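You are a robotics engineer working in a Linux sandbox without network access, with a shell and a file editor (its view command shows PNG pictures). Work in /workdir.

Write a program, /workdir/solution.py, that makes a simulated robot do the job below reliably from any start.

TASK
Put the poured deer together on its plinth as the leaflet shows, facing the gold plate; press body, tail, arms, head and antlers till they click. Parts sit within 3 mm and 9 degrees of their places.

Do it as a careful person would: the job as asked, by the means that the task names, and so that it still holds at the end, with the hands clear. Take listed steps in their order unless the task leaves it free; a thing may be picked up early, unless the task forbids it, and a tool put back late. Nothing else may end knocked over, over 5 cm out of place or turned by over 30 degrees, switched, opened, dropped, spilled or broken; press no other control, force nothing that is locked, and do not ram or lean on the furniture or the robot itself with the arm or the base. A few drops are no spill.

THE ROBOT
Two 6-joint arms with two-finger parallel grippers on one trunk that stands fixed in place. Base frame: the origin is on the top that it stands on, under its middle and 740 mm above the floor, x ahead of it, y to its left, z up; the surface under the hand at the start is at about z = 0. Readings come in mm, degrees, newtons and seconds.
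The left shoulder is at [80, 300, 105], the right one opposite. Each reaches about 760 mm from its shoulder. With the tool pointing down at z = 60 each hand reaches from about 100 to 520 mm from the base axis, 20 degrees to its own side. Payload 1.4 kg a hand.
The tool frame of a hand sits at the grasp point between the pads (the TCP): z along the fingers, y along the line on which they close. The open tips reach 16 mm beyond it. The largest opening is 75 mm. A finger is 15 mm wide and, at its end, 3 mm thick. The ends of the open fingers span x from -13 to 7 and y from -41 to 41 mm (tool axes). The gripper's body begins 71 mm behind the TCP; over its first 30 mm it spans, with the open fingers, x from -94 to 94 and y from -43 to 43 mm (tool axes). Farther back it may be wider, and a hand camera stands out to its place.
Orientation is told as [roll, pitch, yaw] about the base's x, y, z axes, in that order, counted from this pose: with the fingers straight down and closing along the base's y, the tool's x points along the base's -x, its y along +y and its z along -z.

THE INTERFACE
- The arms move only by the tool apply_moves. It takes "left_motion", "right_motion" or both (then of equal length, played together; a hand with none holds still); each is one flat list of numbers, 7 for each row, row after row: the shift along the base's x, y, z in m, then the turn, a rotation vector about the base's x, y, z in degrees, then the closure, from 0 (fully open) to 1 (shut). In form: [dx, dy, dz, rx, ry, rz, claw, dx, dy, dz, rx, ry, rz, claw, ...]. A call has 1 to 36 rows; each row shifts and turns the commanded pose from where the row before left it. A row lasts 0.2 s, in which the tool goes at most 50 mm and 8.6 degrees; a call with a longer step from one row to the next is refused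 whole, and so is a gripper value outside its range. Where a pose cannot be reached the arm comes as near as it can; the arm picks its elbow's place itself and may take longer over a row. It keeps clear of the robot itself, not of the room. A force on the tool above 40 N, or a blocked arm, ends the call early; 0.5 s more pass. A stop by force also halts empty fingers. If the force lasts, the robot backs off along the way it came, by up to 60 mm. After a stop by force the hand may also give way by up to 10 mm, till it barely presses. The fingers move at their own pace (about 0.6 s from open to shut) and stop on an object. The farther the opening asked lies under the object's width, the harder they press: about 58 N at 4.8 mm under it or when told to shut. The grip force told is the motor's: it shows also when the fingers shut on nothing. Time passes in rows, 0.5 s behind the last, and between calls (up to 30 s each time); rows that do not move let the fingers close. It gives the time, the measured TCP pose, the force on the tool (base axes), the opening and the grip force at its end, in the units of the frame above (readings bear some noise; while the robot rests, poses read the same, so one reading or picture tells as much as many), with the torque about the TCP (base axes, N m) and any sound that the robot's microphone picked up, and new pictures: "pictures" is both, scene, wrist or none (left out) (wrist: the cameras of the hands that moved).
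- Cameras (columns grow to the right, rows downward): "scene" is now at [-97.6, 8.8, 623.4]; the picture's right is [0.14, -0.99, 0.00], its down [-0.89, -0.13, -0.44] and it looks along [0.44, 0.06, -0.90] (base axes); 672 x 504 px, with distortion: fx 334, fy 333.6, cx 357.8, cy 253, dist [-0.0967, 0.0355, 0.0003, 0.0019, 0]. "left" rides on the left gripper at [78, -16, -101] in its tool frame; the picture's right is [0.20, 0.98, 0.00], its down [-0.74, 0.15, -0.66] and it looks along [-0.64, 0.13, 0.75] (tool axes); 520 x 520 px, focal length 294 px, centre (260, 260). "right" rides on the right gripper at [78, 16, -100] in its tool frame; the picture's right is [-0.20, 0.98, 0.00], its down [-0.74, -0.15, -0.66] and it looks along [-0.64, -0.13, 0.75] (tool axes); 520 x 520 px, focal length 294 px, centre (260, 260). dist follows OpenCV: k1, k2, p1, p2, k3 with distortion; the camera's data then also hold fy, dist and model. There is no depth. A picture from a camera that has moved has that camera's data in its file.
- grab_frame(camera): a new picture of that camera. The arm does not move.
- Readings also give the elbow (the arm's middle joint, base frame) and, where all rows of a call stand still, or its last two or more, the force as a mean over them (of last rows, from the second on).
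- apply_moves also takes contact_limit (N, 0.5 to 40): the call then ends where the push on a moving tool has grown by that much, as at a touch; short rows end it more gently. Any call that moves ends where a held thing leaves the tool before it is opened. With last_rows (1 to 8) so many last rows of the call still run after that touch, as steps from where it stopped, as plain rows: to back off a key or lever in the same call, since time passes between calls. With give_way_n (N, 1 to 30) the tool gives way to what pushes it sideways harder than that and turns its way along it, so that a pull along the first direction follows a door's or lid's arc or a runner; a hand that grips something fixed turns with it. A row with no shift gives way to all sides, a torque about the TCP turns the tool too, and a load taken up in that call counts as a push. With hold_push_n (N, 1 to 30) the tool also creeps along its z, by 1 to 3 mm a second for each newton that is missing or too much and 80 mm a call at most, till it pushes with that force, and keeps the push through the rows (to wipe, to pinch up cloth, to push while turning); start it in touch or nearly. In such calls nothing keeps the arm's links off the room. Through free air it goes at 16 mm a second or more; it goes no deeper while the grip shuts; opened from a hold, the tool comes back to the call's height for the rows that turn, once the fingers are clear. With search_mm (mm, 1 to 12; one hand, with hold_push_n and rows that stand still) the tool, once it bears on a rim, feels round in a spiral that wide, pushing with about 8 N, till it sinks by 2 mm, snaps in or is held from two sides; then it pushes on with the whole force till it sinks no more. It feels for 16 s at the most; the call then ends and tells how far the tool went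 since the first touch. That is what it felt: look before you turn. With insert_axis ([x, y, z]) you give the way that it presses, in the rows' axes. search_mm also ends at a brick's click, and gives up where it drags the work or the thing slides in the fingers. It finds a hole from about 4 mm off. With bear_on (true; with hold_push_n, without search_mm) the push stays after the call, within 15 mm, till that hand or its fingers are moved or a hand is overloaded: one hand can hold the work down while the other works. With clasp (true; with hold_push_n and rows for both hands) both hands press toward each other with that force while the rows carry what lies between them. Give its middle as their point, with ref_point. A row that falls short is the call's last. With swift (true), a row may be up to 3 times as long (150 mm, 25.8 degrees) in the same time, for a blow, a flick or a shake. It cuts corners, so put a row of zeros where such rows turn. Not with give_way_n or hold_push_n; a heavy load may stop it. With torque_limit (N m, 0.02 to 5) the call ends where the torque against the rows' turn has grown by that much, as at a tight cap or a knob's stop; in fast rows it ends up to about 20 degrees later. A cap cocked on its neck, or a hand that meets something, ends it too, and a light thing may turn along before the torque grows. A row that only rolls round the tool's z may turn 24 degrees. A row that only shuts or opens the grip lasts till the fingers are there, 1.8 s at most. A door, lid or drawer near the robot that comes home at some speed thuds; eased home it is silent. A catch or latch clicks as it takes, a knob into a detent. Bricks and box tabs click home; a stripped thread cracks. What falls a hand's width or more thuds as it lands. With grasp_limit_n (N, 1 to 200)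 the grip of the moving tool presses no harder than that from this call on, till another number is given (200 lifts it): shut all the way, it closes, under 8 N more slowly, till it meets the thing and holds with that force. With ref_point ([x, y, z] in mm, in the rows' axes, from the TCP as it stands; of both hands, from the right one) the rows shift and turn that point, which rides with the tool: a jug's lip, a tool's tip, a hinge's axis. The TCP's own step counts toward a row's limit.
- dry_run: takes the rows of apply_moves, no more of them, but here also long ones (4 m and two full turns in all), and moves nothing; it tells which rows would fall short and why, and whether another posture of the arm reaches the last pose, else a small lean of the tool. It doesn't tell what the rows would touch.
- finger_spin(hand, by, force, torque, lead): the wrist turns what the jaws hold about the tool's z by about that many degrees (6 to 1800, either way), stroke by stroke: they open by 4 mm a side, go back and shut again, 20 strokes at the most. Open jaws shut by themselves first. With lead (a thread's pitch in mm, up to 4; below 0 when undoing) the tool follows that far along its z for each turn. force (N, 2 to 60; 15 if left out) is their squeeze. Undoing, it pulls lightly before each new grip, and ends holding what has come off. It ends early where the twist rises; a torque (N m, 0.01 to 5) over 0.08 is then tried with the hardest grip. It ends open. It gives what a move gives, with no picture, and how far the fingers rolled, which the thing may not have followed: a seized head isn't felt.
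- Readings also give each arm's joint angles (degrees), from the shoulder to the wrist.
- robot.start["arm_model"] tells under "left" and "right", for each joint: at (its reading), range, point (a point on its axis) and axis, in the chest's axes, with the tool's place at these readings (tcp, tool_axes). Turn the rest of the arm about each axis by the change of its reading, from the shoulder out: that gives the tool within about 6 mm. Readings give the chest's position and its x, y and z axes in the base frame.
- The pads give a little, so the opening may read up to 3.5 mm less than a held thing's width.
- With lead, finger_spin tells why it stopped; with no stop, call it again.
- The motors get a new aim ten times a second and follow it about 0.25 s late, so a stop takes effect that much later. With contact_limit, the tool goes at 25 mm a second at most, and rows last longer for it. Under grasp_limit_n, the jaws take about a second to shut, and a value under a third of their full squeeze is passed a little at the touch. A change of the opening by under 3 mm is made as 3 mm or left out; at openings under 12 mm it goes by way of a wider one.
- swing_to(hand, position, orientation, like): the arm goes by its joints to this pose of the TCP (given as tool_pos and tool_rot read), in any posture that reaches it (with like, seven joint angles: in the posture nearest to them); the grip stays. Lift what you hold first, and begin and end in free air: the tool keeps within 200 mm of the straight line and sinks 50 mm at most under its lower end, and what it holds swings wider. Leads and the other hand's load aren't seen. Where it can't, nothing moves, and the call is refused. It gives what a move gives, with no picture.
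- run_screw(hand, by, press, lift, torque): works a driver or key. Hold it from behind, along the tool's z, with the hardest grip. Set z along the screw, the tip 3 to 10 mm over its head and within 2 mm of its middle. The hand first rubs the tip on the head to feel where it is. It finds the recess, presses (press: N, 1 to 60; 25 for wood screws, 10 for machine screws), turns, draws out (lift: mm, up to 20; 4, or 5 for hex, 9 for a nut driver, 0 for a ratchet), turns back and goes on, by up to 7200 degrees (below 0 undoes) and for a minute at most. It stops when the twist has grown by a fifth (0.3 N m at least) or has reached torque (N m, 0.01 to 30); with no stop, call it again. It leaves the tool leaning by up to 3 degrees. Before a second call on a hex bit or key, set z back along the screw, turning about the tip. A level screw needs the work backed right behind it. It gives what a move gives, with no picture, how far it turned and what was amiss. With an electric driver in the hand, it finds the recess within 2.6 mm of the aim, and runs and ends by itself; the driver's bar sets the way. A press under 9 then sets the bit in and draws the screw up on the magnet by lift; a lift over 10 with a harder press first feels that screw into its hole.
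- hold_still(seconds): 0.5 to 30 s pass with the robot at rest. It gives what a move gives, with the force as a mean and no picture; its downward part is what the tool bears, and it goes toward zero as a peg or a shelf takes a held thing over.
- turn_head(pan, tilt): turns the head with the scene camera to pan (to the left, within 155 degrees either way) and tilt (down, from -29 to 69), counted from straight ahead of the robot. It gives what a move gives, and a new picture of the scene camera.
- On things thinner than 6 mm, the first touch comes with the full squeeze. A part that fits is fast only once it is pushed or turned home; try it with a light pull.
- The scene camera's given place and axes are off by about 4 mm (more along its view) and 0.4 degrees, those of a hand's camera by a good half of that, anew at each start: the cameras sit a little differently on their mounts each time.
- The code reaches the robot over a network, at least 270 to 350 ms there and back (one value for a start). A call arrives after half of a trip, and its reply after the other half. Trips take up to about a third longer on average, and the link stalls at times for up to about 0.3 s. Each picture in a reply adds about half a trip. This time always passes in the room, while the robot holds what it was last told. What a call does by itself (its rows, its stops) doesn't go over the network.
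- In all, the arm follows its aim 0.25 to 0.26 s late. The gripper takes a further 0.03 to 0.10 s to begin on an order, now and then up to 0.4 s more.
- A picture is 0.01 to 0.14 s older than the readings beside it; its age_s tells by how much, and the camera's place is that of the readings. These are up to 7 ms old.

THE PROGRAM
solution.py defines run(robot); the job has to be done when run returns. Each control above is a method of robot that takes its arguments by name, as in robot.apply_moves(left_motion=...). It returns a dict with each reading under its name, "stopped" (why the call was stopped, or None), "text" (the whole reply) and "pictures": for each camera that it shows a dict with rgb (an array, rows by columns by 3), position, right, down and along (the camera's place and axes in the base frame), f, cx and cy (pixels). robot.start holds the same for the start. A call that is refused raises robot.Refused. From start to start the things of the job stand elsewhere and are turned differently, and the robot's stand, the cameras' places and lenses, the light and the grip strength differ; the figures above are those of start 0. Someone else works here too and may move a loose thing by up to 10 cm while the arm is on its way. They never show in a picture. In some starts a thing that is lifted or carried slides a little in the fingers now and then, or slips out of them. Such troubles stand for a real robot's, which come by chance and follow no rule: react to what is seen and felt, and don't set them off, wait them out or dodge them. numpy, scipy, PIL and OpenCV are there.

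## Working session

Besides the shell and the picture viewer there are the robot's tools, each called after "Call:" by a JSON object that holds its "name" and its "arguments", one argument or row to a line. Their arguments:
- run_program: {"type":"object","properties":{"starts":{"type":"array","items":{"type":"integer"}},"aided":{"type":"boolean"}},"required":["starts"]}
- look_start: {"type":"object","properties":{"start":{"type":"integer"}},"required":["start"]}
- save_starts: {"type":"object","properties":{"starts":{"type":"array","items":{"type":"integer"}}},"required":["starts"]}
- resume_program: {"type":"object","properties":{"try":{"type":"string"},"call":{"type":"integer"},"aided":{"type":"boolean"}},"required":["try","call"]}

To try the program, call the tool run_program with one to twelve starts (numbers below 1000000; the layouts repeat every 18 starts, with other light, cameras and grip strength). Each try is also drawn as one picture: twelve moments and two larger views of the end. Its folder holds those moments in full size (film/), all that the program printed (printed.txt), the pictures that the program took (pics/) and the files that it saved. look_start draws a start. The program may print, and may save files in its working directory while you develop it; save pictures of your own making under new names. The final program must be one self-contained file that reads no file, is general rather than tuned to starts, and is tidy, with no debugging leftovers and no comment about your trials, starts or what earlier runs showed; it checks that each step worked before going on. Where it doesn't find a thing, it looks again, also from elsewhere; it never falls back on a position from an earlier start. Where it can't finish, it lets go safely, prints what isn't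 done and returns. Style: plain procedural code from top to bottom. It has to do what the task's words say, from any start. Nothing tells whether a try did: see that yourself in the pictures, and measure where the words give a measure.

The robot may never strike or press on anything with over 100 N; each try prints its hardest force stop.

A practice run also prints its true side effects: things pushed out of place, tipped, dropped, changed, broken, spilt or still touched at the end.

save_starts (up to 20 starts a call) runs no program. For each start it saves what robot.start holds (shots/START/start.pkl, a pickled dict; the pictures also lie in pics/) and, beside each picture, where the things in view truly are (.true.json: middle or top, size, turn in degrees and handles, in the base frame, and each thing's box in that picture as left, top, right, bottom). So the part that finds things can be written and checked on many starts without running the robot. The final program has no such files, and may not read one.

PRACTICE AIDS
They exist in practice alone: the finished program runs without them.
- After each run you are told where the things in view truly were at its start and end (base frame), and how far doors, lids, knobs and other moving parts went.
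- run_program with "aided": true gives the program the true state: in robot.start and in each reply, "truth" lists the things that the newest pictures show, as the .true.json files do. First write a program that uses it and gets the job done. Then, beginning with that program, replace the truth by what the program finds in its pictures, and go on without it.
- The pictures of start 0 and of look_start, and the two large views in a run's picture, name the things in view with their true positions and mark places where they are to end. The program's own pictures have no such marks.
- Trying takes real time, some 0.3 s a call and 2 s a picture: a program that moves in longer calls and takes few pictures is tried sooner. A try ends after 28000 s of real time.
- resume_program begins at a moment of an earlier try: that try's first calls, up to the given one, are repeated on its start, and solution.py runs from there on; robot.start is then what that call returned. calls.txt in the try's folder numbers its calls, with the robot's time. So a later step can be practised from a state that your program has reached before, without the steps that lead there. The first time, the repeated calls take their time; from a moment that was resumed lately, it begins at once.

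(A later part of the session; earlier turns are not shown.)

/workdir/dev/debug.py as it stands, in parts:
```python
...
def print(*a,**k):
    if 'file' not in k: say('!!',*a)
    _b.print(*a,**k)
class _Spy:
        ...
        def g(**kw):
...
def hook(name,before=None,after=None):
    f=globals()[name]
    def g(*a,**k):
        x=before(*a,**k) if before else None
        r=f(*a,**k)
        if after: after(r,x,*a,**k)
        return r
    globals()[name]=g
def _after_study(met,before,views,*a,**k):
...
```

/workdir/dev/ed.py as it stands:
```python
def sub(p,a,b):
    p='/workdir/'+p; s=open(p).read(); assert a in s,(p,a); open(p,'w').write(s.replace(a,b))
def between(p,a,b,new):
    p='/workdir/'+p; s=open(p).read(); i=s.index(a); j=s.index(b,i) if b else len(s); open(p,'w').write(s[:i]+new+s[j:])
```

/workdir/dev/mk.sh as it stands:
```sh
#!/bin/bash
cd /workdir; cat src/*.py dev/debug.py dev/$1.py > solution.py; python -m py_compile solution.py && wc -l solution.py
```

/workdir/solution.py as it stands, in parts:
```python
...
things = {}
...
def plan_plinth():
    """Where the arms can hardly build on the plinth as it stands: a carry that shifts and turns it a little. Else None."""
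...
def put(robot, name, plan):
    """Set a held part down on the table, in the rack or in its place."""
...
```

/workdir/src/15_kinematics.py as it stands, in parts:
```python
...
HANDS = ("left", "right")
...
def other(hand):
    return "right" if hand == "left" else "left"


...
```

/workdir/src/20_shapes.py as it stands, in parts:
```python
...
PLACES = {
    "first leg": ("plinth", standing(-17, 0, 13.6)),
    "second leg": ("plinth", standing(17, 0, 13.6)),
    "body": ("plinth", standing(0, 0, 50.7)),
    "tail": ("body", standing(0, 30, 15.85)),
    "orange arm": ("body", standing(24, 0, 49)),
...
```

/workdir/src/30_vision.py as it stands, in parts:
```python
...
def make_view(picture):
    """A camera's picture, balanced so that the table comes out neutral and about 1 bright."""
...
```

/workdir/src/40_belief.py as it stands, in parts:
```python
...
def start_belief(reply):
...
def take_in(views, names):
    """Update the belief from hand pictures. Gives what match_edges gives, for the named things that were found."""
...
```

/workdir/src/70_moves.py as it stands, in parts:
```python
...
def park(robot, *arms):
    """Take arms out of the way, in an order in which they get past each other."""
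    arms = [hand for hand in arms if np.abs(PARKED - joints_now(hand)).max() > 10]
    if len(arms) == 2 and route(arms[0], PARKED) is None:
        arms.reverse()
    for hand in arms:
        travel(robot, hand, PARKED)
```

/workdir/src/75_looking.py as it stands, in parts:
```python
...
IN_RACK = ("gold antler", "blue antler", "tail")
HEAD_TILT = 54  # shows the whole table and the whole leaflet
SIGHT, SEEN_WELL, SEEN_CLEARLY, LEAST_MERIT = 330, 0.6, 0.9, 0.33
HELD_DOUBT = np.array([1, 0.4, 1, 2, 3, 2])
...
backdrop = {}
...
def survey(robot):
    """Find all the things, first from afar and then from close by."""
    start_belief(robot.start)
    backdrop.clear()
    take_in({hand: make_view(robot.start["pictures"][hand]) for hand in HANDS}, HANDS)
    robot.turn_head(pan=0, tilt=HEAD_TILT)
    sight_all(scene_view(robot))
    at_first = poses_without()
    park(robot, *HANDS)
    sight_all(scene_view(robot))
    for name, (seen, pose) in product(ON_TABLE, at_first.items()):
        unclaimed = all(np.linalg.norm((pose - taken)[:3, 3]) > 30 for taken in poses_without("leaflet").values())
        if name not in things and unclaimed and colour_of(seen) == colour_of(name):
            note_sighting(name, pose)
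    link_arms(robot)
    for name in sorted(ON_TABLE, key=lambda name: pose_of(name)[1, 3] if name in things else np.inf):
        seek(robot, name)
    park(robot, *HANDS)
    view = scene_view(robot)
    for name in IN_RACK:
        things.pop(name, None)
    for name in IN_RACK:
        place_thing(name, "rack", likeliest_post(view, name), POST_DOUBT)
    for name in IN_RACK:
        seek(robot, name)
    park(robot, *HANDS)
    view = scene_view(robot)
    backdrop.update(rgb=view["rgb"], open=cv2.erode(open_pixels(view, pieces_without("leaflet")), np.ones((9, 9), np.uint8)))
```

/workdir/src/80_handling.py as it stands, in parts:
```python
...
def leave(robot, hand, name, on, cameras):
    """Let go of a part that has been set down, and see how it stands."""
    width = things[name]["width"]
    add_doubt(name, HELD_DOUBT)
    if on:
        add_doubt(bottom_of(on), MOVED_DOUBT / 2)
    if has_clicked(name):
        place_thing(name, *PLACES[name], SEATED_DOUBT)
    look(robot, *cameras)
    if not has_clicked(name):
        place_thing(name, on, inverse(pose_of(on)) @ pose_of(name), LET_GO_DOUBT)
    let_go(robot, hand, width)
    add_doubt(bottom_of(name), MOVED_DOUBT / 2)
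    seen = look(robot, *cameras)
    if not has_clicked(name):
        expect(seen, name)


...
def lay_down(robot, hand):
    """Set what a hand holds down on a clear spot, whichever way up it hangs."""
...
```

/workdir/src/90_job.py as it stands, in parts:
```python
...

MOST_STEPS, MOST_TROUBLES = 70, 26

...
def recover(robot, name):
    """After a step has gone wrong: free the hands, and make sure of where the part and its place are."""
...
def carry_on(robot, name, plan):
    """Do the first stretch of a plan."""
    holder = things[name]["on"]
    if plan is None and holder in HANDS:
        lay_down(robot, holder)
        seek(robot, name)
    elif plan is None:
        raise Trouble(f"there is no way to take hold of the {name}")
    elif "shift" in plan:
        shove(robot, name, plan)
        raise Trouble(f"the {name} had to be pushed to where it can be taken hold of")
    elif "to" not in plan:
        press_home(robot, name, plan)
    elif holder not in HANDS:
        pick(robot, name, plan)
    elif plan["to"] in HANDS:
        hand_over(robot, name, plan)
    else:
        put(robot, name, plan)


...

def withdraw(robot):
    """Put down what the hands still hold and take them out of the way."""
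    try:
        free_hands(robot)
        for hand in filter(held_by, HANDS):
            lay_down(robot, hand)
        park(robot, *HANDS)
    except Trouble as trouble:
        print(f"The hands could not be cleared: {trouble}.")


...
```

```bash
cd /workdir && export OMP_NUM_THREADS=1 OPENBLAS_NUM_THREADS=1 && python - <<'E'
exec(open('/workdir/dev/ed.py').read())
sub('src/80_handling.py','''things[name]["width"]
    park(robot, other(hand))
    for tilt, spot''','''things[name]["width"]
    for tilt, spot''')
p='src/90_job.py'
sub(p,'''    if plan is None and holder in HANDS:
        lay_down(robot, holder)''','''    if plan is None and holder in HANDS:
        park(robot, other(holder))
        lay_down(robot, holder)''')
between(p,'def withdraw(robot):',None,'''def attempt(step, *arguments):
    """Do a step; where it goes wrong, say so. Tells whether it worked."""
    try:
        step(*arguments)
    except Trouble as trouble:
        print(f"{step.__name__}: {trouble}")
        return False
    return True


def withdraw(robot):
    """Put down what the hands still hold and take them out of the way."""
    attempt(free_hands, robot)
    for hand in filter(held_by, HANDS):
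        attempt(park, robot, other(hand))
        attempt(lay_down, robot, hand)
    attempt(park, robot, *HANDS)


def run(robot):
    start_belief(robot.start)
    take_in({hand: make_view(robot.start["pictures"][hand]) for hand in HANDS}, HANDS)
    robot.turn_head(pan=0, tilt=HEAD_TILT)
    left = list(PLACES)
    if any(attempt(survey, robot) for _ in range(MOST_SURVEYS)):
        attempt(shift_plinth, robot)
        while left and attempt(bring, robot, left[0]):
            left.pop(0)
    withdraw(robot)
    print(f"Not done: {', '.join(left)}." if left else "The deer is put together.")
''')
sub(p,'MOST_STEPS, MOST_TROUBLES = 70, 26','HEAD_TILT = 54  # shows the whole table and the whole leaflet\nMOST_SURVEYS, MOST_STEPS, MOST_TROUBLES = 3, 70, 26')
p='src/75_looking.py'
sub(p,'HEAD_TILT = 54  # shows the whole table and the whole leaflet\n','')
sub(p,'''    start_belief(robot.start)
    backdrop.clear()
    take_in({hand: make_view(robot.start["pictures"][hand]) for hand in HANDS}, HANDS)
    robot.turn_head(pan=0, tilt=HEAD_TILT)
''','''    backdrop.clear()
''')
E
sed -n '/^def shift_plinth/,$p' src/90_job.py; sed -n '/^def sight_all/,$p' src/75_looking.py; sed -n 1,16p src/40_belief.py; sed -n 126,160p src/40_belief.py
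```

```text
def shift_plinth(robot):
    """Move the plinth a little where the arms could hardly build on it as it stands."""
    plan = plan_plinth()
    if plan is None:
        return
    try:
        pick(robot, "plinth", plan)
        put(robot, "plinth", plan)
    except Trouble as trouble:
        print(f"plinth: {trouble}")
        recover(robot, "plinth")
        if things["plinth"]["on"] in HANDS:
            put(robot, "plinth", plan)


def attempt(step, *arguments):
    """Do a step; where it goes wrong, say so. Tells whether it worked."""
    try:
        step(*arguments)
    except Trouble as trouble:
        print(f"{step.__name__}: {trouble}")
        return False
    return True


def withdraw(robot):
    """Put down what the hands still hold and take them out of the way."""
    attempt(free_hands, robot)
    for hand in filter(held_by, HANDS):
        attempt(park, robot, other(hand))
        attempt(lay_down, robot, hand)
    attempt(park, robot, *HANDS)


def run(robot):
    start_belief(robot.start)
    take_in({hand: make_view(robot.start["pictures"][hand]) for hand in HANDS}, HANDS)
    robot.turn_head(pan=0, tilt=HEAD_TILT)
    left = list(PLACES)
    if any(attempt(survey, robot) for _ in range(MOST_SURVEYS)):
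        attempt(shift_plinth, robot)
        while left and attempt(bring, robot, left[0]):
            left.pop(0)
    withdraw(robot)
    print(f"Not done: {', '.join(left)}." if left else "The deer is put together.")
def sight_all(view):
    """Put the things where a picture of the head's camera shows them."""
    things.clear()
    place_thing("leaflet", None, sighting_of_leaflet(view), np.zeros(6))
    for name in ON_TABLE:
        find_in(view, name)
    for name in IN_RACK if "rack" in things else ():
        place_thing(name, "rack", likeliest_post(view, name), POST_DOUBT)


def survey(robot):
    """Find all the things, first from afar and then from close by."""
    backdrop.clear()
    sight_all(scene_view(robot))
    at_first = poses_without()
    park(robot, *HANDS)
    sight_all(scene_view(robot))
    for name, (seen, pose) in product(ON_TABLE, at_first.items()):
        unclaimed = all(np.linalg.norm((pose - taken)[:3, 3]) > 30 for taken in poses_without("leaflet").values())
        if name not in things and unclaimed and colour_of(seen) == colour_of(name):
            note_sighting(name, pose)
    link_arms(robot)
    for name in sorted(ON_TABLE, key=lambda name: pose_of(name)[1, 3] if name in things else np.inf):
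        seek(robot, name)
    park(robot, *HANDS)
    view = scene_view(robot)
    for name in IN_RACK:
        things.pop(name, None)
    for name in IN_RACK:
        place_thing(name, "rack", likeliest_post(view, name), POST_DOUBT)
    for name in IN_RACK:
        seek(robot, name)
    park(robot, *HANDS)
    view = scene_view(robot)
    backdrop.update(rgb=view["rgb"], open=cv2.erode(open_pixels(view, pieces_without("leaflet")), np.ones((9, 9), np.uint8)))
# ---------------------------------------------------------------- what the robot believes
# One Kalman filter holds the errors of both arms and the poses of all things. Each thing's
# pose is kept relative to what carries it: the table, the plinth, the rack or a hand.

BASE, ZEROS, SAG, MOUNT, WOBBLE = slice(0, 6), slice(6, 12), slice(12, 16), slice(16, 22), slice(22, 28)
ARM_DOUBT = np.r_[6, 6, 4, 0.8, 0.8, 0.8, 1, 1, 1, 2.5, 2.5, 2, 0.03, 0.06, 0.3, 0.5,
                  2.2, 2.2, 2.2, 0.3, 0.3, 0.3, 0.6, 0.6, 0.5, 0.12, 0.12, 0.12]
USUAL_SAG = (0.045, 0.05, 0.5, 0.9)
WIDE_SEARCH = 6

things = {}
hands = {}
belief = {}


def start_belief(reply):


def place_thing(name, on, pose, doubt):
    """Forget what was known of a thing and put it at pose on its carrier."""
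    things[name] = {**things.get(name, {}), "on": on, "pose": pose}
    slot = belief["slots"][name]
    belief["mean"][slot] = belief["cov"][slot] = belief["cov"][:, slot] = 0
    belief["cov"][slot, slot] = np.square(doubt)


def add_doubt(name, doubt):
    slot = belief["slots"][name]
    belief["cov"][slot, slot] += np.square(doubt)


def fade_wobble(hand):
    """What the model of the arm leaves unexplained changes as the arm moves on."""
    step = difference(hands[hand]["read"], hands[hand]["looked"])
    kept = 0.97 * np.exp(-np.linalg.norm(step * (1, 1, 1, 3, 3, 3)) / 150)
    slot = hands[hand]["slot"][WOBBLE]
    belief["mean"][slot] *= kept
    belief["cov"][slot] *= kept
    belief["cov"][:, slot] *= kept
    belief["cov"][slot, slot] += (1 - kept ** 2) * ARM_DOUBT[WOBBLE] ** 2
    hands[hand]["looked"] = hands[hand]["read"]


def fingers_of(hand):
    """Shape, carrier and pose on it of a hand's fingers."""
    return [(FINGERS[side], hand, frame((0, side * hands[hand]["width"] / 2, 0))) for side in BOTH] + [(PALM, hand, np.eye(4))]


def seen_outlines(hand, view, names):
    """The outlines, in a hand's picture, of the named things and of the fingers, with everything else hiding them."""
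    back = inverse(pose_of((hand, "camera")))
```

```bash
cd /workdir && export OMP_NUM_THREADS=1 OPENBLAS_NUM_THREADS=1 && python - <<'E'
exec(open('/workdir/dev/ed.py').read())
p='src/90_job.py'
between(p,'def shift_plinth(robot):','def withdraw(robot):','''def attempt(step, *arguments):
    """Do a step; where it goes wrong, say so. Tells whether it worked."""
    try:
        step(*arguments)
    except Trouble as trouble:
        print(f"{step.__name__}: {trouble}")
        return False
    return True


def shift_plinth(robot):
    """Move the plinth a little where the arms could hardly build on it as it stands."""
    plan = plan_plinth()
    if plan and not (attempt(pick, robot, "plinth", plan) and attempt(put, robot, "plinth", plan)):
        recover(robot, "plinth")
        if things["plinth"]["on"] in HANDS:
            put(robot, "plinth", plan)


''')
sub(p,'''    if any(attempt(survey, robot) for _ in range(MOST_SURVEYS)):
        attempt(shift_plinth, robot)
''','''    if any(attempt(survey, robot) for _ in range(MOST_SURVEYS)) and attempt(shift_plinth, robot):
''')
# the hooks keep the steps' names
sub('dev/debug.py',"    globals()[name]=g","    g.__name__=name; globals()[name]=g")
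E
cat > dev/final.sh <<'E'
#!/bin/bash
cd /workdir; python - <<'P'
import glob
open('solution.py','w').write('\n\n\n'.join(open(f).read().strip('\n') for f in sorted(glob.glob('src/*.py')))+'\n')
P
python -m py_compile solution.py && wc -l solution.py
E
chmod +x dev/final.sh; cat dev/sim.py | head -40; dev/mk.sh full
```

```text
exec(open('/workdir/dev/base.py').read())
def walk(name,rng,noise=1.0):
    """follow plans with noisy grasps; returns text"""
    txt=''; shunned=[]
    def jit(): return rng.normal(0,1,6)*(0.5,0.1,0.5,0.6,1.0,0.6)*noise
    for k in range(12):
        t0=time.time(); p=plan_carry(name,shunned); dt=time.time()-t0
        if p is None: return txt+' FAIL'
        ti=lambda P:int(angle_between((P@p['grasp'])[:3,2],-UP))
        if dt>25: txt+=f'[{dt:.0f}s]'
        if things[name]['on'] not in HANDS:
            txt+=f" ({p['cost']:.0f}){p['hand'][0].upper()}{ti(pose_of(name))}"
            place_thing(name,p['hand'],nudged(inverse(p['grasp']),jit()),np.ones(6)); things[name]['width']=p['width']; continue
        if p['to'] in HANDS:
            place_thing(name,p['to'],nudged(inverse(p['hold']),jit()),np.ones(6)); things[name]['width']=p['span']; txt+='>'+p['to'][0].upper(); continue
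        done=p['to']==PLACES[name][0]
        txt+=f">{'' if done else (p['to'] or 'table')[0]}{ti(pose_of(p['to'])@p['pose'])}"+('^' if done and p['pose'][2,3]>PLACES[name][1][2,3]+1 else '')
        place_thing(name,p['to'],p['pose'],np.ones(6))
        if done:
            if txt[-1]=='^' and kind_of(name) in CATCH:
                p=plan_press(name,[]); txt+=' NOPRESS' if p is None else f" p{p['hand'][0].upper()}{ti(pose_of(name))}({p['cost']:.0f})"
            return txt
    return txt+' LOOP'
def setup(s,rng=None):
    st=pickle.load(open(f'/workdir/shots/{s}/start.pkl','rb')); start_belief(st)
    for n,(on,T) in truth_all(start_truth(s)).items(): place_thing(n,on,T,np.ones(6))
    for n in ('body','first leg','second leg'):
        if n not in things: place_thing(n,None,standing(650,500),np.ones(6))
    if rng is not None:
        for h in HANDS: belief['mean'][hands[h]['slot'][:12]]=rng.normal(0,1,12)*ARM_DOUBT[:12]*0.8
if __name__=='__main__':
  for s in map(int,sys.argv[2:]):
    rng=np.random.default_rng(s+100*int(sys.argv[1])); setup(s,rng); line=[]; t0=time.time()
    c0=assembly_cost(pose_of('plinth')); p=plan_plinth(); head=f'{c0:.0f}'
    if p: head+=f"->{assembly_cost(p['pose']):.0f} {difference(p['pose'],pose_of('plinth'))[[0,1,5]].round()} {int(time.time()-t0)}s"; place_thing('plinth',None,p['pose'],np.ones(6))
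    for name in PLACES:
        if name in things and pose_of(name)[0,3]!=650: line.append(''.join(w[:2] for w in name.split())+walk(name,rng))
        place_thing(name,*PLACES[name],np.ones(6))
    print(s,head,'|'.join(line),int(time.time()-t0),flush=True)
2974 solution.py
```

Call:
{"name": "run_program", "arguments": {
  "starts": [257,246,1023,1049,260,261,262,263,264,265,266,267]
}}

```text
start 257: the program ran to its end; ended at 1599 s after 566 calls; force stops 0; side effects: none; picture: runs/045_start257/film.png
truly, at the start (base frame, mm): figure plinth middle [302.0, 137.0, 32.0], turned -95.0 degrees; deer leg middle [173.0, 225.0, 18.0], turned -47.0 degrees; deer leg middle [129.0, 431.0, 18.0], turned 48.0 degrees; bell collar middle [171.0, 305.0, 6.0], turned 159.0 degrees; deer body middle [358.0, 401.0, 37.0], turned 79.0 degrees; deer head middle [328.0, 256.0, 23.0], turned -170.0 degrees; deer tail middle [247.0, -123.0, 51.0], turned -69.0 degrees; deer arm middle [282.0, -68.0, 10.0], turned -69.0 degrees; antler middle [221.0, -88.0, 61.0], turned -159.0 degrees; deer arm middle [178.0, 46.0, 10.0], turned 17.0 degrees; antler middle [268.0, -206.0, 61.0], turned 21.0 degrees; figure parts rack middle [244.0, -125.0, 22.0], turned -69.0 degrees; deer leaflet middle [609.0, 124.0, 133.0], turned -88.0 degrees
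truly, at the end (base frame, mm): figure plinth middle [302.0, 136.0, 32.0], turned -96.0 degrees; deer leg middle [303.0, 153.0, 32.0], turned 25.0 degrees; deer leg middle [300.0, 119.0, 32.0], turned -170.0 degrees; bell collar middle [296.0, 136.0, 106.0], turned -96.0 degrees; deer body middle [307.0, 136.0, 87.0], turned -95.0 degrees; deer head middle [297.0, 137.0, 136.0], turned -97.0 degrees; deer tail middle [335.0, 133.0, 74.0], turned -94.0 degrees; deer arm middle [298.0, 100.0, 89.0], turned -96.0 degrees; antler middle [299.0, 117.0, 176.0], turned -98.0 degrees; deer arm middle [305.0, 172.0, 89.0], turned -95.0 degrees; antler middle [304.0, 158.0, 175.0], turned -97.0 degrees
collar: the collar has slid too far in the fingers
The deer is put together.

start 246: the program ran to its end; ended at 1406 s after 505 calls; force stops 0; side effects: none; picture: runs/045_start246/film.png
truly, at the start (base frame, mm): figure plinth middle [156.0, -13.0, 32.0], turned -129.0 degrees; deer leg middle [362.0, -12.0, 18.0], turned 74.0 degrees; deer leg middle [318.0, 244.0, 18.0], turned -179.0 degrees; bell collar middle [172.0, -237.0, 6.0], turned 86.0 degrees; deer body middle [221.0, 177.0, 37.0], turned -109.0 degrees; deer head middle [414.0, 275.0, 23.0], turned 144.0 degrees; deer tail middle [385.0, -221.0, 51.0], turned -101.0 degrees; deer arm middle [408.0, 73.0, 10.0], turned 78.0 degrees; antler middle [382.0, -178.0, 61.0], turned 169.0 degrees; deer arm middle [260.0, -161.0, 10.0], turned -92.0 degrees; antler middle [357.0, -301.0, 61.0], turned -11.0 degrees; figure parts rack middle [381.0, -221.0, 22.0], turned -101.0 degrees; deer leaflet middle [598.0, -53.0, 133.0], turned -85.0 degrees
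truly, at the end (base frame, mm): figure plinth middle [156.0, -14.0, 32.0], turned -131.0 degrees; deer leg middle [145.0, -26.0, 32.0], turned 31.0 degrees; deer leg middle [168.0, 0.0, 32.0], turned -85.0 degrees; bell collar middle [153.0, -11.0, 106.0], turned -130.0 degrees; deer body middle [160.0, -17.0, 87.0], turned -131.0 degrees; deer head middle [153.0, -11.0, 135.0], turned -129.0 degrees; deer tail middle [182.0, -36.0, 74.0], turned -132.0 degrees; deer arm middle [133.0, -40.0, 89.0], turned -132.0 degrees; antler middle [144.0, -28.0, 176.0], turned -130.0 degrees; deer arm middle [180.0, 13.0, 89.0], turned -132.0 degrees; antler middle [170.0, 3.0, 175.0], turned -128.0 degrees
The deer is put together.

start 1023: the program ran to its end; ended at 1642 s after 619 calls; force stops 0; side effects: none; picture: runs/045_start1023/film.png
truly, at the start (base frame, mm): figure plinth middle [349.0, -62.0, 32.0], turned 91.0 degrees; deer leg middle [490.0, -45.0, 18.0], turned 93.0 degrees; deer leg middle [292.0, 230.0, 18.0], turned -140.0 degrees; bell collar middle [110.0, -189.0, 6.0], turned -41.0 degrees; deer body middle [276.0, 121.0, 37.0], turned -63.0 degrees; deer head middle [178.0, -4.0, 23.0], turned 47.0 degrees; deer tail middle [408.0, -246.0, 51.0], turned -61.0 degrees; deer arm middle [481.0, -401.0, 10.0], turned 107.0 degrees; antler middle [378.0, -215.0, 61.0], turned -151.0 degrees; antler middle [439.0, -325.0, 61.0], turned 29.0 degrees; figure parts rack middle [405.0, -248.0, 22.0], turned -61.0 degrees; deer leaflet middle [645.0, -117.0, 133.0], turned -93.0 degrees
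truly, at the end (base frame, mm): figure plinth middle [350.0, -62.0, 32.0], turned 92.0 degrees; deer leg middle [349.0, -45.0, 32.0], turned 179.0 degrees; deer leg middle [350.0, -79.0, 32.0], turned -125.0 degrees; bell collar middle [354.0, -62.0, 106.0], turned 92.0 degrees; deer body middle [345.0, -62.0, 87.0], turned 92.0 degrees; deer head middle [354.0, -63.0, 136.0], turned 92.0 degrees; deer tail middle [316.0, -63.0, 74.0], turned 92.0 degrees; deer arm middle [349.0, -26.0, 89.0], turned 91.0 degrees; antler middle [350.0, -44.0, 177.0], turned 92.0 degrees; deer arm middle [351.0, -98.0, 89.0], turned 92.0 degrees; antler middle [351.0, -85.0, 175.0], turned 90.0 degrees
The deer is put together.

start 1049: the program ran to its end; ended at 1497 s after 531 calls; force stops 0; side effects: none; picture: runs/045_start1049/film.png
truly, at the start (base frame, mm): figure plinth middle [302.0, 137.0, 32.0], turned -95.0 degrees; deer leg middle [173.0, 225.0, 18.0], turned -47.0 degrees; deer leg middle [129.0, 431.0, 18.0], turned 48.0 degrees; bell collar middle [171.0, 305.0, 6.0], turned 159.0 degrees; deer body middle [358.0, 401.0, 37.0], turned 79.0 degrees; deer head middle [328.0, 256.0, 23.0], turned -170.0 degrees; deer tail middle [247.0, -123.0, 51.0], turned -69.0 degrees; deer arm middle [282.0, -68.0, 10.0], turned -69.0 degrees; antler middle [221.0, -88.0, 61.0], turned -159.0 degrees; deer arm middle [178.0, 46.0, 10.0], turned 17.0 degrees; antler middle [268.0, -206.0, 61.0], turned 21.0 degrees; figure parts rack middle [244.0, -125.0, 22.0], turned -69.0 degrees; deer leaflet middle [609.0, 124.0, 133.0], turned -88.0 degrees
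truly, at the end (base frame, mm): figure plinth middle [302.0, 136.0, 32.0], turned -95.0 degrees; deer leg middle [303.0, 153.0, 32.0], turned 6.0 degrees; deer leg middle [300.0, 119.0, 32.0], turned -168.0 degrees; bell collar middle [297.0, 136.0, 106.0], turned -95.0 degrees; deer body middle [307.0, 136.0, 87.0], turned -95.0 degrees; deer head middle [298.0, 137.0, 136.0], turned -96.0 degrees; deer tail middle [336.0, 133.0, 74.0], turned -93.0 degrees; deer arm middle [299.0, 100.0, 89.0], turned -95.0 degrees; antler middle [299.0, 117.0, 176.0], turned -96.0 degrees; deer arm middle [305.0, 172.0, 89.0], turned -95.0 degrees; antler middle [303.0, 157.0, 175.0], turned -95.0 degrees
body: the body has slipped out of the left hand
blue antler: the blue antler has slipped out of the right hand
The deer is put together.

start 260: the program ran to its end; ended at 1469 s after 534 calls; force stops 0; side effects: none; picture: runs/045_start260/film.png
truly, at the start (base frame, mm): figure plinth middle [371.0, 162.0, 32.0], turned 173.0 degrees; deer leg middle [293.0, 345.0, 18.0], turned 11.0 degrees; bell collar middle [326.0, 263.0, 6.0], turned 120.0 degrees; deer body middle [470.0, 365.0, 37.0], turned -139.0 degrees; deer head middle [223.0, 134.0, 23.0], turned 82.0 degrees; deer tail middle [319.0, -25.0, 51.0], turned -93.0 degrees; deer arm middle [487.0, 220.0, 10.0], turned 134.0 degrees; antler middle [310.0, 17.0, 61.0], turned 177.0 degrees; deer arm middle [465.0, -14.0, 10.0], turned -129.0 degrees; antler middle [304.0, -109.0, 61.0], turned -3.0 degrees; figure parts rack middle [315.0, -25.0, 22.0], turned -93.0 degrees; deer leaflet middle [656.0, 103.0, 133.0], turned -91.0 degrees
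truly, at the end (base frame, mm): figure plinth middle [371.0, 163.0, 32.0], turned 173.0 degrees; deer leg middle [354.0, 165.0, 32.0], turned 66.0 degrees; bell collar middle [372.0, 168.0, 106.0], turned 171.0 degrees; deer body middle [370.0, 158.0, 87.0], turned 172.0 degrees; deer head middle [372.0, 168.0, 135.0], turned 174.0 degrees; deer tail middle [367.0, 130.0, 74.0], turned 172.0 degrees; deer arm middle [336.0, 168.0, 89.0], turned 173.0 degrees; antler middle [351.0, 166.0, 176.0], turned 175.0 degrees; antler middle [392.0, 162.0, 176.0], turned 174.0 degrees
The deer is put together.

start 261: the program ran to its end; ended at 2683 s after 876 calls; force stops 0; side effects: none; picture: runs/045_start261/film.png
truly, at the start (base frame, mm): figure plinth middle [437.0, -113.0, 32.0], turned -169.0 degrees; deer leg middle [220.0, 50.0, 18.0], turned -104.0 degrees; deer leg middle [341.0, 265.0, 18.0], turned 139.0 degrees; bell collar middle [333.0, -71.0, 6.0], turned 121.0 degrees; deer body middle [136.0, 30.0, 37.0], turned -9.0 degrees; deer head middle [387.0, 101.0, 23.0], turned 158.0 degrees; deer tail middle [367.0, -308.0, 51.0], turned -114.0 degrees; deer arm middle [226.0, -335.0, 10.0], turned 143.0 degrees; antler middle [374.0, -265.0, 61.0], turned 156.0 degrees; deer arm middle [318.0, -149.0, 10.0], turned -44.0 degrees; antler middle [322.0, -380.0, 61.0], turned -24.0 degrees; figure parts rack middle [363.0, -307.0, 22.0], turned -114.0 degrees; deer leaflet middle [624.0, -101.0, 133.0], turned -91.0 degrees
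truly, at the end (base frame, mm): figure plinth middle [439.0, -114.0, 32.0], turned -169.0 degrees; deer leg middle [423.0, -117.0, 32.0], turned -78.0 degrees; deer leg middle [456.0, -111.0, 32.0], turned -2.0 degrees; bell collar middle [333.0, -71.0, 6.0], turned 121.0 degrees; deer body middle [440.0, -119.0, 87.0], turned -169.0 degrees; deer head middle [387.0, 101.0, 23.0], turned 158.0 degrees; deer tail middle [446.0, -147.0, 74.0], turned -169.0 degrees; deer arm middle [404.0, -121.0, 89.0], turned -170.0 degrees; antler middle [214.0, 88.0, 6.0], turned 19.0 degrees; deer arm middle [504.0, -107.0, 10.0], turned -145.0 degrees; antler middle [322.0, -380.0, 61.0], turned -24.0 degrees
body: the right arm stopped on its way: stopped in row 4 (right hand): the held thing left the tool; the commanded pose is now the measured one
body: the body has slipped out of the right hand
body: the body had to be pushed to where it can be taken hold of
body: the body had to be pushed to where it can be taken hold of
body: the fingers missed the body
green arm: the green arm is not where it should be
green arm: there is no way to take hold of the green arm
green arm: there is no way to take hold of the green arm
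green arm: there is no way to take hold of the green arm
green arm: the green arm is nowhere to be seen
green arm: the green arm is nowhere to be seen
green arm: the green arm is nowhere to be seen
green arm: the green arm is nowhere to be seen
green arm: the green arm is nowhere to be seen
green arm: there is no way to take hold of the green arm
bring: the green arm could not be brought home
Not done: green arm, collar, head, gold antler, blue antler.

start 262: the program ran to its end; ended at 2117 s after 751 calls; force stops 0; side effects: none; picture: runs/045_start262/film.png
truly, at the start (base frame, mm): figure plinth middle [204.0, 52.0, 32.0], turned 159.0 degrees; deer leg middle [384.0, 314.0, 18.0], turned -72.0 degrees; deer leg middle [423.0, 70.0, 18.0], turned 2.0 degrees; bell collar middle [227.0, -96.0, 6.0], turned -111.0 degrees; deer body middle [138.0, 209.0, 37.0], turned -167.0 degrees; deer head middle [448.0, 387.0, 23.0], turned -174.0 degrees; deer tail middle [348.0, -203.0, 51.0], turned -63.0 degrees; deer arm middle [319.0, 152.0, 10.0], turned -133.0 degrees; antler middle [319.0, -171.0, 61.0], turned -153.0 degrees; deer arm middle [228.0, -257.0, 10.0], turned 168.0 degrees; antler middle [376.0, -284.0, 61.0], turned 27.0 degrees; figure parts rack middle [345.0, -205.0, 22.0], turned -63.0 degrees; deer leaflet middle [576.0, 33.0, 133.0], turned -96.0 degrees
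truly, at the end (base frame, mm): figure plinth middle [203.0, 53.0, 32.0], turned 157.0 degrees; deer leg middle [188.0, 60.0, 32.0], turned 71.0 degrees; bell collar middle [205.0, 57.0, 106.0], turned 160.0 degrees; deer body middle [201.0, 49.0, 87.0], turned 156.0 degrees; deer head middle [205.0, 57.0, 136.0], turned 157.0 degrees; deer tail middle [190.0, 22.0, 74.0], turned 155.0 degrees; deer arm middle [170.0, 67.0, 89.0], turned 157.0 degrees; antler middle [186.0, 60.0, 176.0], turned 157.0 degrees; deer arm middle [236.0, 39.0, 89.0], turned 155.0 degrees; antler middle [224.0, 45.0, 175.0], turned 158.0 degrees
first leg: the first leg is not where it should be
body: the body has slipped out of the right hand
body: the fingers missed the body
body: the fingers missed the body
body: the body had to be pushed to where it can be taken hold of
body: the body has slipped out of the left hand
The deer is put together.

start 263: the program ran to its end; ended at 1415 s after 539 calls; force stops 0; side effects: none; picture: runs/045_start263/film.png
truly, at the start (base frame, mm): figure plinth middle [210.0, 224.0, 32.0], turned -142.0 degrees; deer leg middle [330.0, 69.0, 18.0], turned 105.0 degrees; deer leg middle [375.0, 488.0, 18.0], turned -17.0 degrees; bell collar middle [452.0, -144.0, 6.0], turned -10.0 degrees; deer body middle [450.0, 448.0, 37.0], turned -75.0 degrees; deer head middle [431.0, 311.0, 23.0], turned -157.0 degrees; deer tail middle [467.0, 75.0, 51.0], turned -89.0 degrees; deer arm middle [357.0, 409.0, 10.0], turned 170.0 degrees; antler middle [455.0, 117.0, 61.0], turned -179.0 degrees; deer arm middle [259.0, 109.0, 10.0], turned -94.0 degrees; antler middle [457.0, -9.0, 61.0], turned 1.0 degrees; deer leaflet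 middle [654.0, 279.0, 133.0], turned -92.0 degrees; figure parts rack middle [463.0, 75.0, 22.0], turned -89.0 degrees
truly, at the end (base frame, mm): figure plinth middle [250.0, 224.0, 32.0], turned -165.0 degrees; deer leg middle [233.0, 220.0, 32.0], turned -148.0 degrees; bell collar middle [248.0, 229.0, 106.0], turned -165.0 degrees; deer body middle [251.0, 220.0, 87.0], turned -164.0 degrees; deer head middle [249.0, 229.0, 136.0], turned -164.0 degrees; deer tail middle [259.0, 192.0, 74.0], turned -164.0 degrees; deer arm middle [215.0, 215.0, 89.0], turned -165.0 degrees; antler middle [232.0, 219.0, 176.0], turned -164.0 degrees; antler middle [271.0, 231.0, 175.0], turned -163.0 degrees
The deer is put together.

start 264: the program ran to its end; ended at 1485 s after 514 calls; force stops 0; side effects: none; picture: runs/045_start264/film.png
truly, at the start (base frame, mm): figure plinth middle [156.0, -13.0, 32.0], turned -129.0 degrees; deer leg middle [362.0, -12.0, 18.0], turned 74.0 degrees; deer leg middle [318.0, 244.0, 18.0], turned -179.0 degrees; bell collar middle [172.0, -237.0, 6.0], turned 86.0 degrees; deer body middle [221.0, 177.0, 37.0], turned -109.0 degrees; deer head middle [414.0, 275.0, 23.0], turned 144.0 degrees; deer tail middle [385.0, -221.0, 51.0], turned -101.0 degrees; deer arm middle [408.0, 73.0, 10.0], turned 78.0 degrees; antler middle [382.0, -178.0, 61.0], turned 169.0 degrees; deer arm middle [260.0, -161.0, 10.0], turned -92.0 degrees; antler middle [357.0, -301.0, 61.0], turned -11.0 degrees; figure parts rack middle [381.0, -221.0, 22.0], turned -101.0 degrees; deer leaflet middle [598.0, -53.0, 133.0], turned -85.0 degrees
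truly, at the end (base frame, mm): figure plinth middle [156.0, -12.0, 32.0], turned -130.0 degrees; deer leg middle [145.0, -25.0, 32.0], turned 34.0 degrees; deer leg middle [167.0, 0.0, 32.0], turned -169.0 degrees; bell collar middle [152.0, -9.0, 106.0], turned -130.0 degrees; deer body middle [160.0, -15.0, 87.0], turned -130.0 degrees; deer head middle [153.0, -9.0, 136.0], turned -130.0 degrees; deer tail middle [182.0, -34.0, 74.0], turned -131.0 degrees; deer arm middle [133.0, -39.0, 89.0], turned -131.0 degrees; antler middle [144.0, -26.0, 177.0], turned -131.0 degrees; deer arm middle [179.0, 15.0, 89.0], turned -131.0 degrees; antler middle [170.0, 6.0, 175.0], turned -129.0 degrees
first leg: the first leg is not where it should be
collar: the collar has slid too far in the fingers
The deer is put together.

start 265: the program ran to its end; ended at 1275 s after 554 calls; force stops 0; side effects: none; picture: runs/045_start265/film.png
truly, at the start (base frame, mm): figure plinth middle [403.0, 187.0, 32.0], turned -145.0 degrees; deer leg middle [317.0, 10.0, 18.0], turned 46.0 degrees; deer leg middle [336.0, 315.0, 18.0], turned 42.0 degrees; bell collar middle [221.0, 19.0, 6.0], turned -144.0 degrees; deer body middle [156.0, 180.0, 37.0], turned -125.0 degrees; deer head middle [248.0, 179.0, 23.0], turned 92.0 degrees; deer tail middle [377.0, -147.0, 51.0], turned -105.0 degrees; deer arm middle [483.0, -141.0, 10.0], turned 19.0 degrees; antler middle [377.0, -104.0, 61.0], turned 165.0 degrees; deer arm middle [270.0, -195.0, 10.0], turned -169.0 degrees; antler middle [344.0, -225.0, 61.0], turned -15.0 degrees; figure parts rack middle [373.0, -146.0, 22.0], turned -105.0 degrees; deer leaflet middle [612.0, 200.0, 133.0],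 turned -94.0 degrees
truly, at the end (base frame, mm): figure plinth middle [402.0, 185.0, 32.0], turned -149.0 degrees; deer leg middle [387.0, 177.0, 32.0], turned -32.0 degrees; bell collar middle [400.0, 189.0, 106.0], turned -148.0 degrees; deer body middle [404.0, 181.0, 87.0], turned -148.0 degrees; deer head middle [400.0, 189.0, 136.0], turned -149.0 degrees; deer tail middle [420.0, 156.0, 74.0], turned -147.0 degrees; deer arm middle [371.0, 167.0, 89.0], turned -149.0 degrees; antler middle [385.0, 176.0, 176.0], turned -149.0 degrees; antler middle [420.0, 197.0, 175.0], turned -148.0 degrees
The deer is put together.

start 266: the program ran to its end; ended at 1984 s after 694 calls; force stops 0; side effects: none; picture: runs/045_start266/film.png
truly, at the start (base frame, mm): figure plinth middle [377.0, 95.0, 32.0], turned -167.0 degrees; deer leg middle [127.0, -8.0, 18.0], turned 115.0 degrees; deer leg middle [325.0, -11.0, 18.0], turned -63.0 degrees; bell collar middle [169.0, -175.0, 6.0], turned 44.0 degrees; deer body middle [352.0, 247.0, 37.0], turned 46.0 degrees; deer head middle [338.0, 370.0, 23.0], turned 60.0 degrees; deer tail middle [338.0, -178.0, 51.0], turned -69.0 degrees; deer arm middle [194.0, 26.0, 10.0], turned 54.0 degrees; antler middle [312.0, -143.0, 61.0], turned -159.0 degrees; deer arm middle [405.0, -177.0, 8.0], turned 112.0 degrees; antler middle [358.0, -261.0, 61.0], turned 21.0 degrees; figure parts rack middle [334.0, -180.0, 22.0], turned -69.0 degrees; deer leaflet middle [618.0, 88.0, 133.0], turned -88.0 degrees
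truly, at the end (base frame, mm): figure plinth middle [375.0, 94.0, 32.0], turned -166.0 degrees; deer leg middle [359.0, 90.0, 32.0], turned 43.0 degrees; bell collar middle [374.0, 98.0, 106.0], turned -168.0 degrees; deer body middle [377.0, 89.0, 87.0], turned -165.0 degrees; deer head middle [374.0, 99.0, 135.0], turned -164.0 degrees; deer tail middle [384.0, 61.0, 74.0], turned -164.0 degrees; deer arm middle [341.0, 85.0, 89.0], turned -166.0 degrees; antler middle [356.0, 90.0, 176.0], turned -163.0 degrees; antler middle [396.0, 101.0, 176.0], turned -163.0 degrees
green arm: the green arm has slipped out of the left hand
green arm: the green arm has slipped out of the left hand
The deer is put together.

start 267: the program ran to its end; ended at 1667 s after 577 calls; force stops 0; side effects: none; picture: runs/045_start267/film.png
truly, at the start (base frame, mm): figure plinth middle [349.0, -62.0, 32.0], turned 91.0 degrees; deer leg middle [490.0, -45.0, 18.0], turned 93.0 degrees; deer leg middle [292.0, 230.0, 18.0], turned -140.0 degrees; bell collar middle [110.0, -189.0, 6.0], turned -41.0 degrees; deer body middle [276.0, 121.0, 37.0], turned -63.0 degrees; deer head middle [178.0, -4.0, 23.0], turned 47.0 degrees; deer tail middle [408.0, -246.0, 51.0], turned -61.0 degrees; deer arm middle [481.0, -401.0, 10.0], turned 107.0 degrees; antler middle [378.0, -215.0, 61.0], turned -151.0 degrees; antler middle [439.0, -325.0, 61.0], turned 29.0 degrees; figure parts rack middle [405.0, -248.0, 22.0], turned -61.0 degrees; deer leaflet middle [645.0, -117.0, 133.0], turned -93.0 degrees
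truly, at the end (base frame, mm): figure plinth middle [349.0, -62.0, 32.0], turned 91.0 degrees; deer leg middle [349.0, -44.0, 32.0], turned 169.0 degrees; deer leg middle [350.0, -79.0, 32.0], turned 99.0 degrees; bell collar middle [354.0, -61.0, 106.0], turned 91.0 degrees; deer body middle [344.0, -62.0, 87.0], turned 91.0 degrees; deer head middle [353.0, -62.0, 135.0], turned 92.0 degrees; deer tail middle [315.0, -62.0, 74.0], turned 91.0 degrees; deer arm middle [349.0, -26.0, 89.0], turned 91.0 degrees; antler middle [349.0, -41.0, 176.0], turned 91.0 degrees; deer arm middle [350.0, -97.0, 89.0], turned 91.0 degrees; antler middle [350.0, -82.0, 176.0], turned 91.0 degrees
body: the body has slipped out of the left hand
The deer is put together.
```

```bash
cd /workdir && awk '/plan body/{f=1} f' runs/045_start261/out.txt | grep -v "  lean\|  again\| look \|held \|above \|down \|touch$" | cut -c1-230 | head -110
```

```text
[128] plan body right to plinth 0.8 pad [ 0. -0. 52.] tilt 14 15 0s
[139] grip body [-0.6  0.3  0.3  0.1  0.1  0.2] 45.6 44.1
[150] !! body: the body has slipped out of the right hand
[158] seek body
[160] clue body [ 475.6 -270.9   31. ] scene
[168]   settled 3 fit 0.48 lead 0.28
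[172]   settled 4 fit 0.92 lead 0.60
[172] FALLEN body True [ 481.6 -275.7   31.5] up [-0.01, 0.99, -0.13] tilt 97 low -0.5 None truth [] 150s
[172] plan body None
[172] plan_shove body ('right', array([-49.8, -41.8,   0. ]), np.float64(15.3))
[188] !! body: the body had to be pushed to where it can be taken hold of
[195] seek body
[197] clue body [ 420.6 -300.7   36. ] scene
[203]   settled 3 fit 0.88 lead 0.58
[203] FALLEN body True [ 443.3 -308.4   31.3] up [0.01, 0.99, -0.14] tilt 97 low -0.8 None truth [] 62s
[203] plan body right to None 13.6 pad [-0.  3. 54.] tilt 22 22 8s
[203] plan_shove body ('right', array([-32.5, -56.3,   0. ]), np.float64(14.7))
[220] !! body: the body had to be pushed to where it can be taken hold of
[227] seek body
[229] clue body [ 415.5 -350.6   31. ] scene
[235]   settled 3 fit 0.87 lead 0.73
[235] FALLEN body True [ 423.4 -354.5   31.7] up [-0.01, 0.99, -0.15] tilt 98 low -0.5 None truth [] 57s
[235] plan body right to None 12.2 pad [-0. -3. 55.] tilt 6 6 9s
[247] grip body [ 0.1  0.1 -0.4 -0.1  0.  -0.2] 64.0 70.8
[247] !! body: the fingers missed the body
[255] seek body
[257] clue body [ 411.2 -365.2   31. ] scene
[263]   settled 3 fit 0.89 lead 0.61
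[263] FALLEN body True [ 418.  -368.    31.3] up [-0.01, 0.99, -0.13] tilt 97 low -0.8 None truth [] 60s
[263] plan body right to left 12.4 pad [ 0.  3. 55.] tilt 7  9s
[276] grip body [ 0.4 -0.6 -0.8  0.1  0.  -0.1] 64.3 63.9
[278] plan body right to left 10.5 pad [ 0.  2. 55.] tilt 7  4s
[294] grip body [ 0.8 -0.2 -0.5  0.1  0.1 -0.2] 46.3 45.9
[297] plan body left to plinth 2.6 pad [-2.  0. 51.] tilt 89 45 0s
[317]   ~ heard: snap
[322] left body on plinth [ 0.1 -0.1 -0.2 -0.2 -0.8 -0.2]
[323] plan tail right to body 1.1 pad [-0.  4. 14.] tilt 0 0 0s
[337] grip tail [ 0.6  0.1 -0.4  0.1 -0.1 -0.1] 18.0 16.8
[339] plan tail right to body 0.6 pad [ 0.  4. 14.] tilt 0 1 0s
[356]   ~ heard: snap
[361] left tail on body [ 0.   0.2  0.1 -0.4  0.  -0. ]
[362] plan orange arm right to left 14.4 pad [ 22.   3. -22.] tilt 7  13s
[376] grip orange arm [-0.4 -0.3  0.3 -0.1  0.1 -0.1] 16.9 14.4
[378] plan orange arm right to left 10.9 pad [ 23.   3. -22.] tilt 7  4s
[389] grip orange arm [-0.3 -0.3 -0.8  0.2 -0.2  0. ] 19.7 18.0
[392] plan orange arm left to body 5.2 pad [ 9. -0.  6.] tilt 62 39 0s
[406] left orange arm on body [ 0.2  0.2  2.2 -0.4  0.7  0.8]
[406] plan orange arm right to PRESS 2.8 pad [7. 0. 8.] tilt 10  0s
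[416] grip orange arm [-0.3 -0.  -1.2 -0.2  0.1 -0.1] 19.6 18.0
[420]   ~ heard: snap
[425] left orange arm on body [-0.2  0.2  0.2 -0.1  0.  -0.1]
[426] plan green arm left to right 12.1 pad [ 22.  -3. -18.] tilt 10  12s
[441] grip green arm [-0.3 -0.1 -0.2  0.1 -0.   0.2] 16.9 14.1
[443] plan green arm left to right 10.4 pad [ 22.  -2. -17.] tilt 10  4s
[457] grip green arm [ 0.1  0.6 -0.2  0.2 -0.3 -0. ] 19.7 17.4
[460] plan green arm right to body 13.3 pad [ 5. -0.  7.] tilt 73 19 14s
[473] left green arm on body [ 0.  -0.2  2.3 -1.6 -2.8  0.5]
[473] plan green arm right to PRESS 8.4 pad [ 5. -0.  8.] tilt 17  0s
[486] grip green arm [ 0.1 -0.  -1.5 -0.   0.1  0.1] 20.0 18.6
[497]   ~ heard: thud
[499] !! green arm: the green arm is not where it should be
[511] seek green arm
[513] clue green arm [528.  -73.6 181.8] None
[527] FALLEN green arm False [ 499.6 -121.1    7.8] up [0.27, 0.13, 0.95] tilt 17 low -11.6 None truth [] 4s
[565] clue green arm [ 503.7 -107.4   10.1] right
[573]   settled 3 fit 0.98 lead 0.47
[573] FALLEN green arm True [ 503.6 -109.1    9.3] up [-0.18, 0.98, -0.08] tilt 94 low -1.3 None truth [] 34s
[573] plan green arm None
[573] plan_shove green arm None
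[573] !! green arm: there is no way to take hold of the green arm
[579] seek green arm
[581] clue green arm [ 503.6 -109.1    9.3] None
[589]   settled 3 fit 0.94 lead 0.30
[589] FALLEN green arm True [ 503.8 -108.7    9.3] up [-0.17, 0.98, -0.07] tilt 93 low -1.2 None truth [] 27s
[589] plan green arm None
[589] plan_shove green arm None
[589] !! green arm: there is no way to take hold of the green arm
[595] seek green arm
[597] clue green arm [ 503.8 -108.7    9.3] None
[606]   settled 3 fit 0.96 lead 0.37
[606] FALLEN green arm True [ 503.5 -108.9    9.6] up [-0.17, 0.98, -0.07] tilt 94 low -0.8 None truth [] 19s
[606] plan green arm None
[606] plan_shove green arm None
[606] !! green arm: there is no way to take hold of the green arm
[612] seek green arm
[614] clue green arm [ 503.5 -108.9    9.6] None
[618] FALLEN green arm False [ 496.8 -122.    10.7] up [-0.17, 0.98, -0.07] tilt 94 low 0.2 None truth [] 1s
[656] !! green arm: the green arm is nowhere to be seen
[662] seek green arm
[664] clue green arm [ 503.5 -108.9    9.6] None
[668] FALLEN green arm False [ 496.7 -120.9   10.7] up [-0.17, 0.98, -0.07] tilt 94 low 0.3 None truth [] 1s
[706] !! green arm: the green arm is nowhere to be seen
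[712] seek green arm
[714] clue green arm [ 503.3 -108.7   10. ] None
[718] FALLEN green arm False [ 496.9 -117.7   11.8] up [-0.18, 0.98, -0.09] tilt 95 low 1.3 None truth [] 1s
[756] !! green arm: the green arm is nowhere to be seen
[762] seek green arm
[764] clue green arm [ 503.5 -109.1    9.7] None
[768] FALLEN green arm False [ 496.7 -115.7   11.5] up [-0.19, 0.98, -0.08] tilt 94 low 0.9 None truth [] 1s
[806] !! green arm: the green arm is nowhere to be seen
[812] seek green arm
[814] clue green arm [ 503.5 -109.1    9.7] None
[818] FALLEN green arm False [ 496.5 -121.2   10.6] up [-0.19, 0.98, -0.08] tilt 94 low -0.0 None truth [] 1s
[856] !! green arm: the green arm is nowhere to be seen
[862] seek green arm
[864] clue green arm [ 503.5 -109.1    9.7] None
[873]   settled 3 fit 0.96 lead 0.44
[873] FALLEN green arm True [ 503.4 -108.8    9.5] up [-0.17, 0.98, -0.07] tilt 94 low -0.9 None truth [] 21s
[873] plan green arm None
[873] plan_shove green arm None
```

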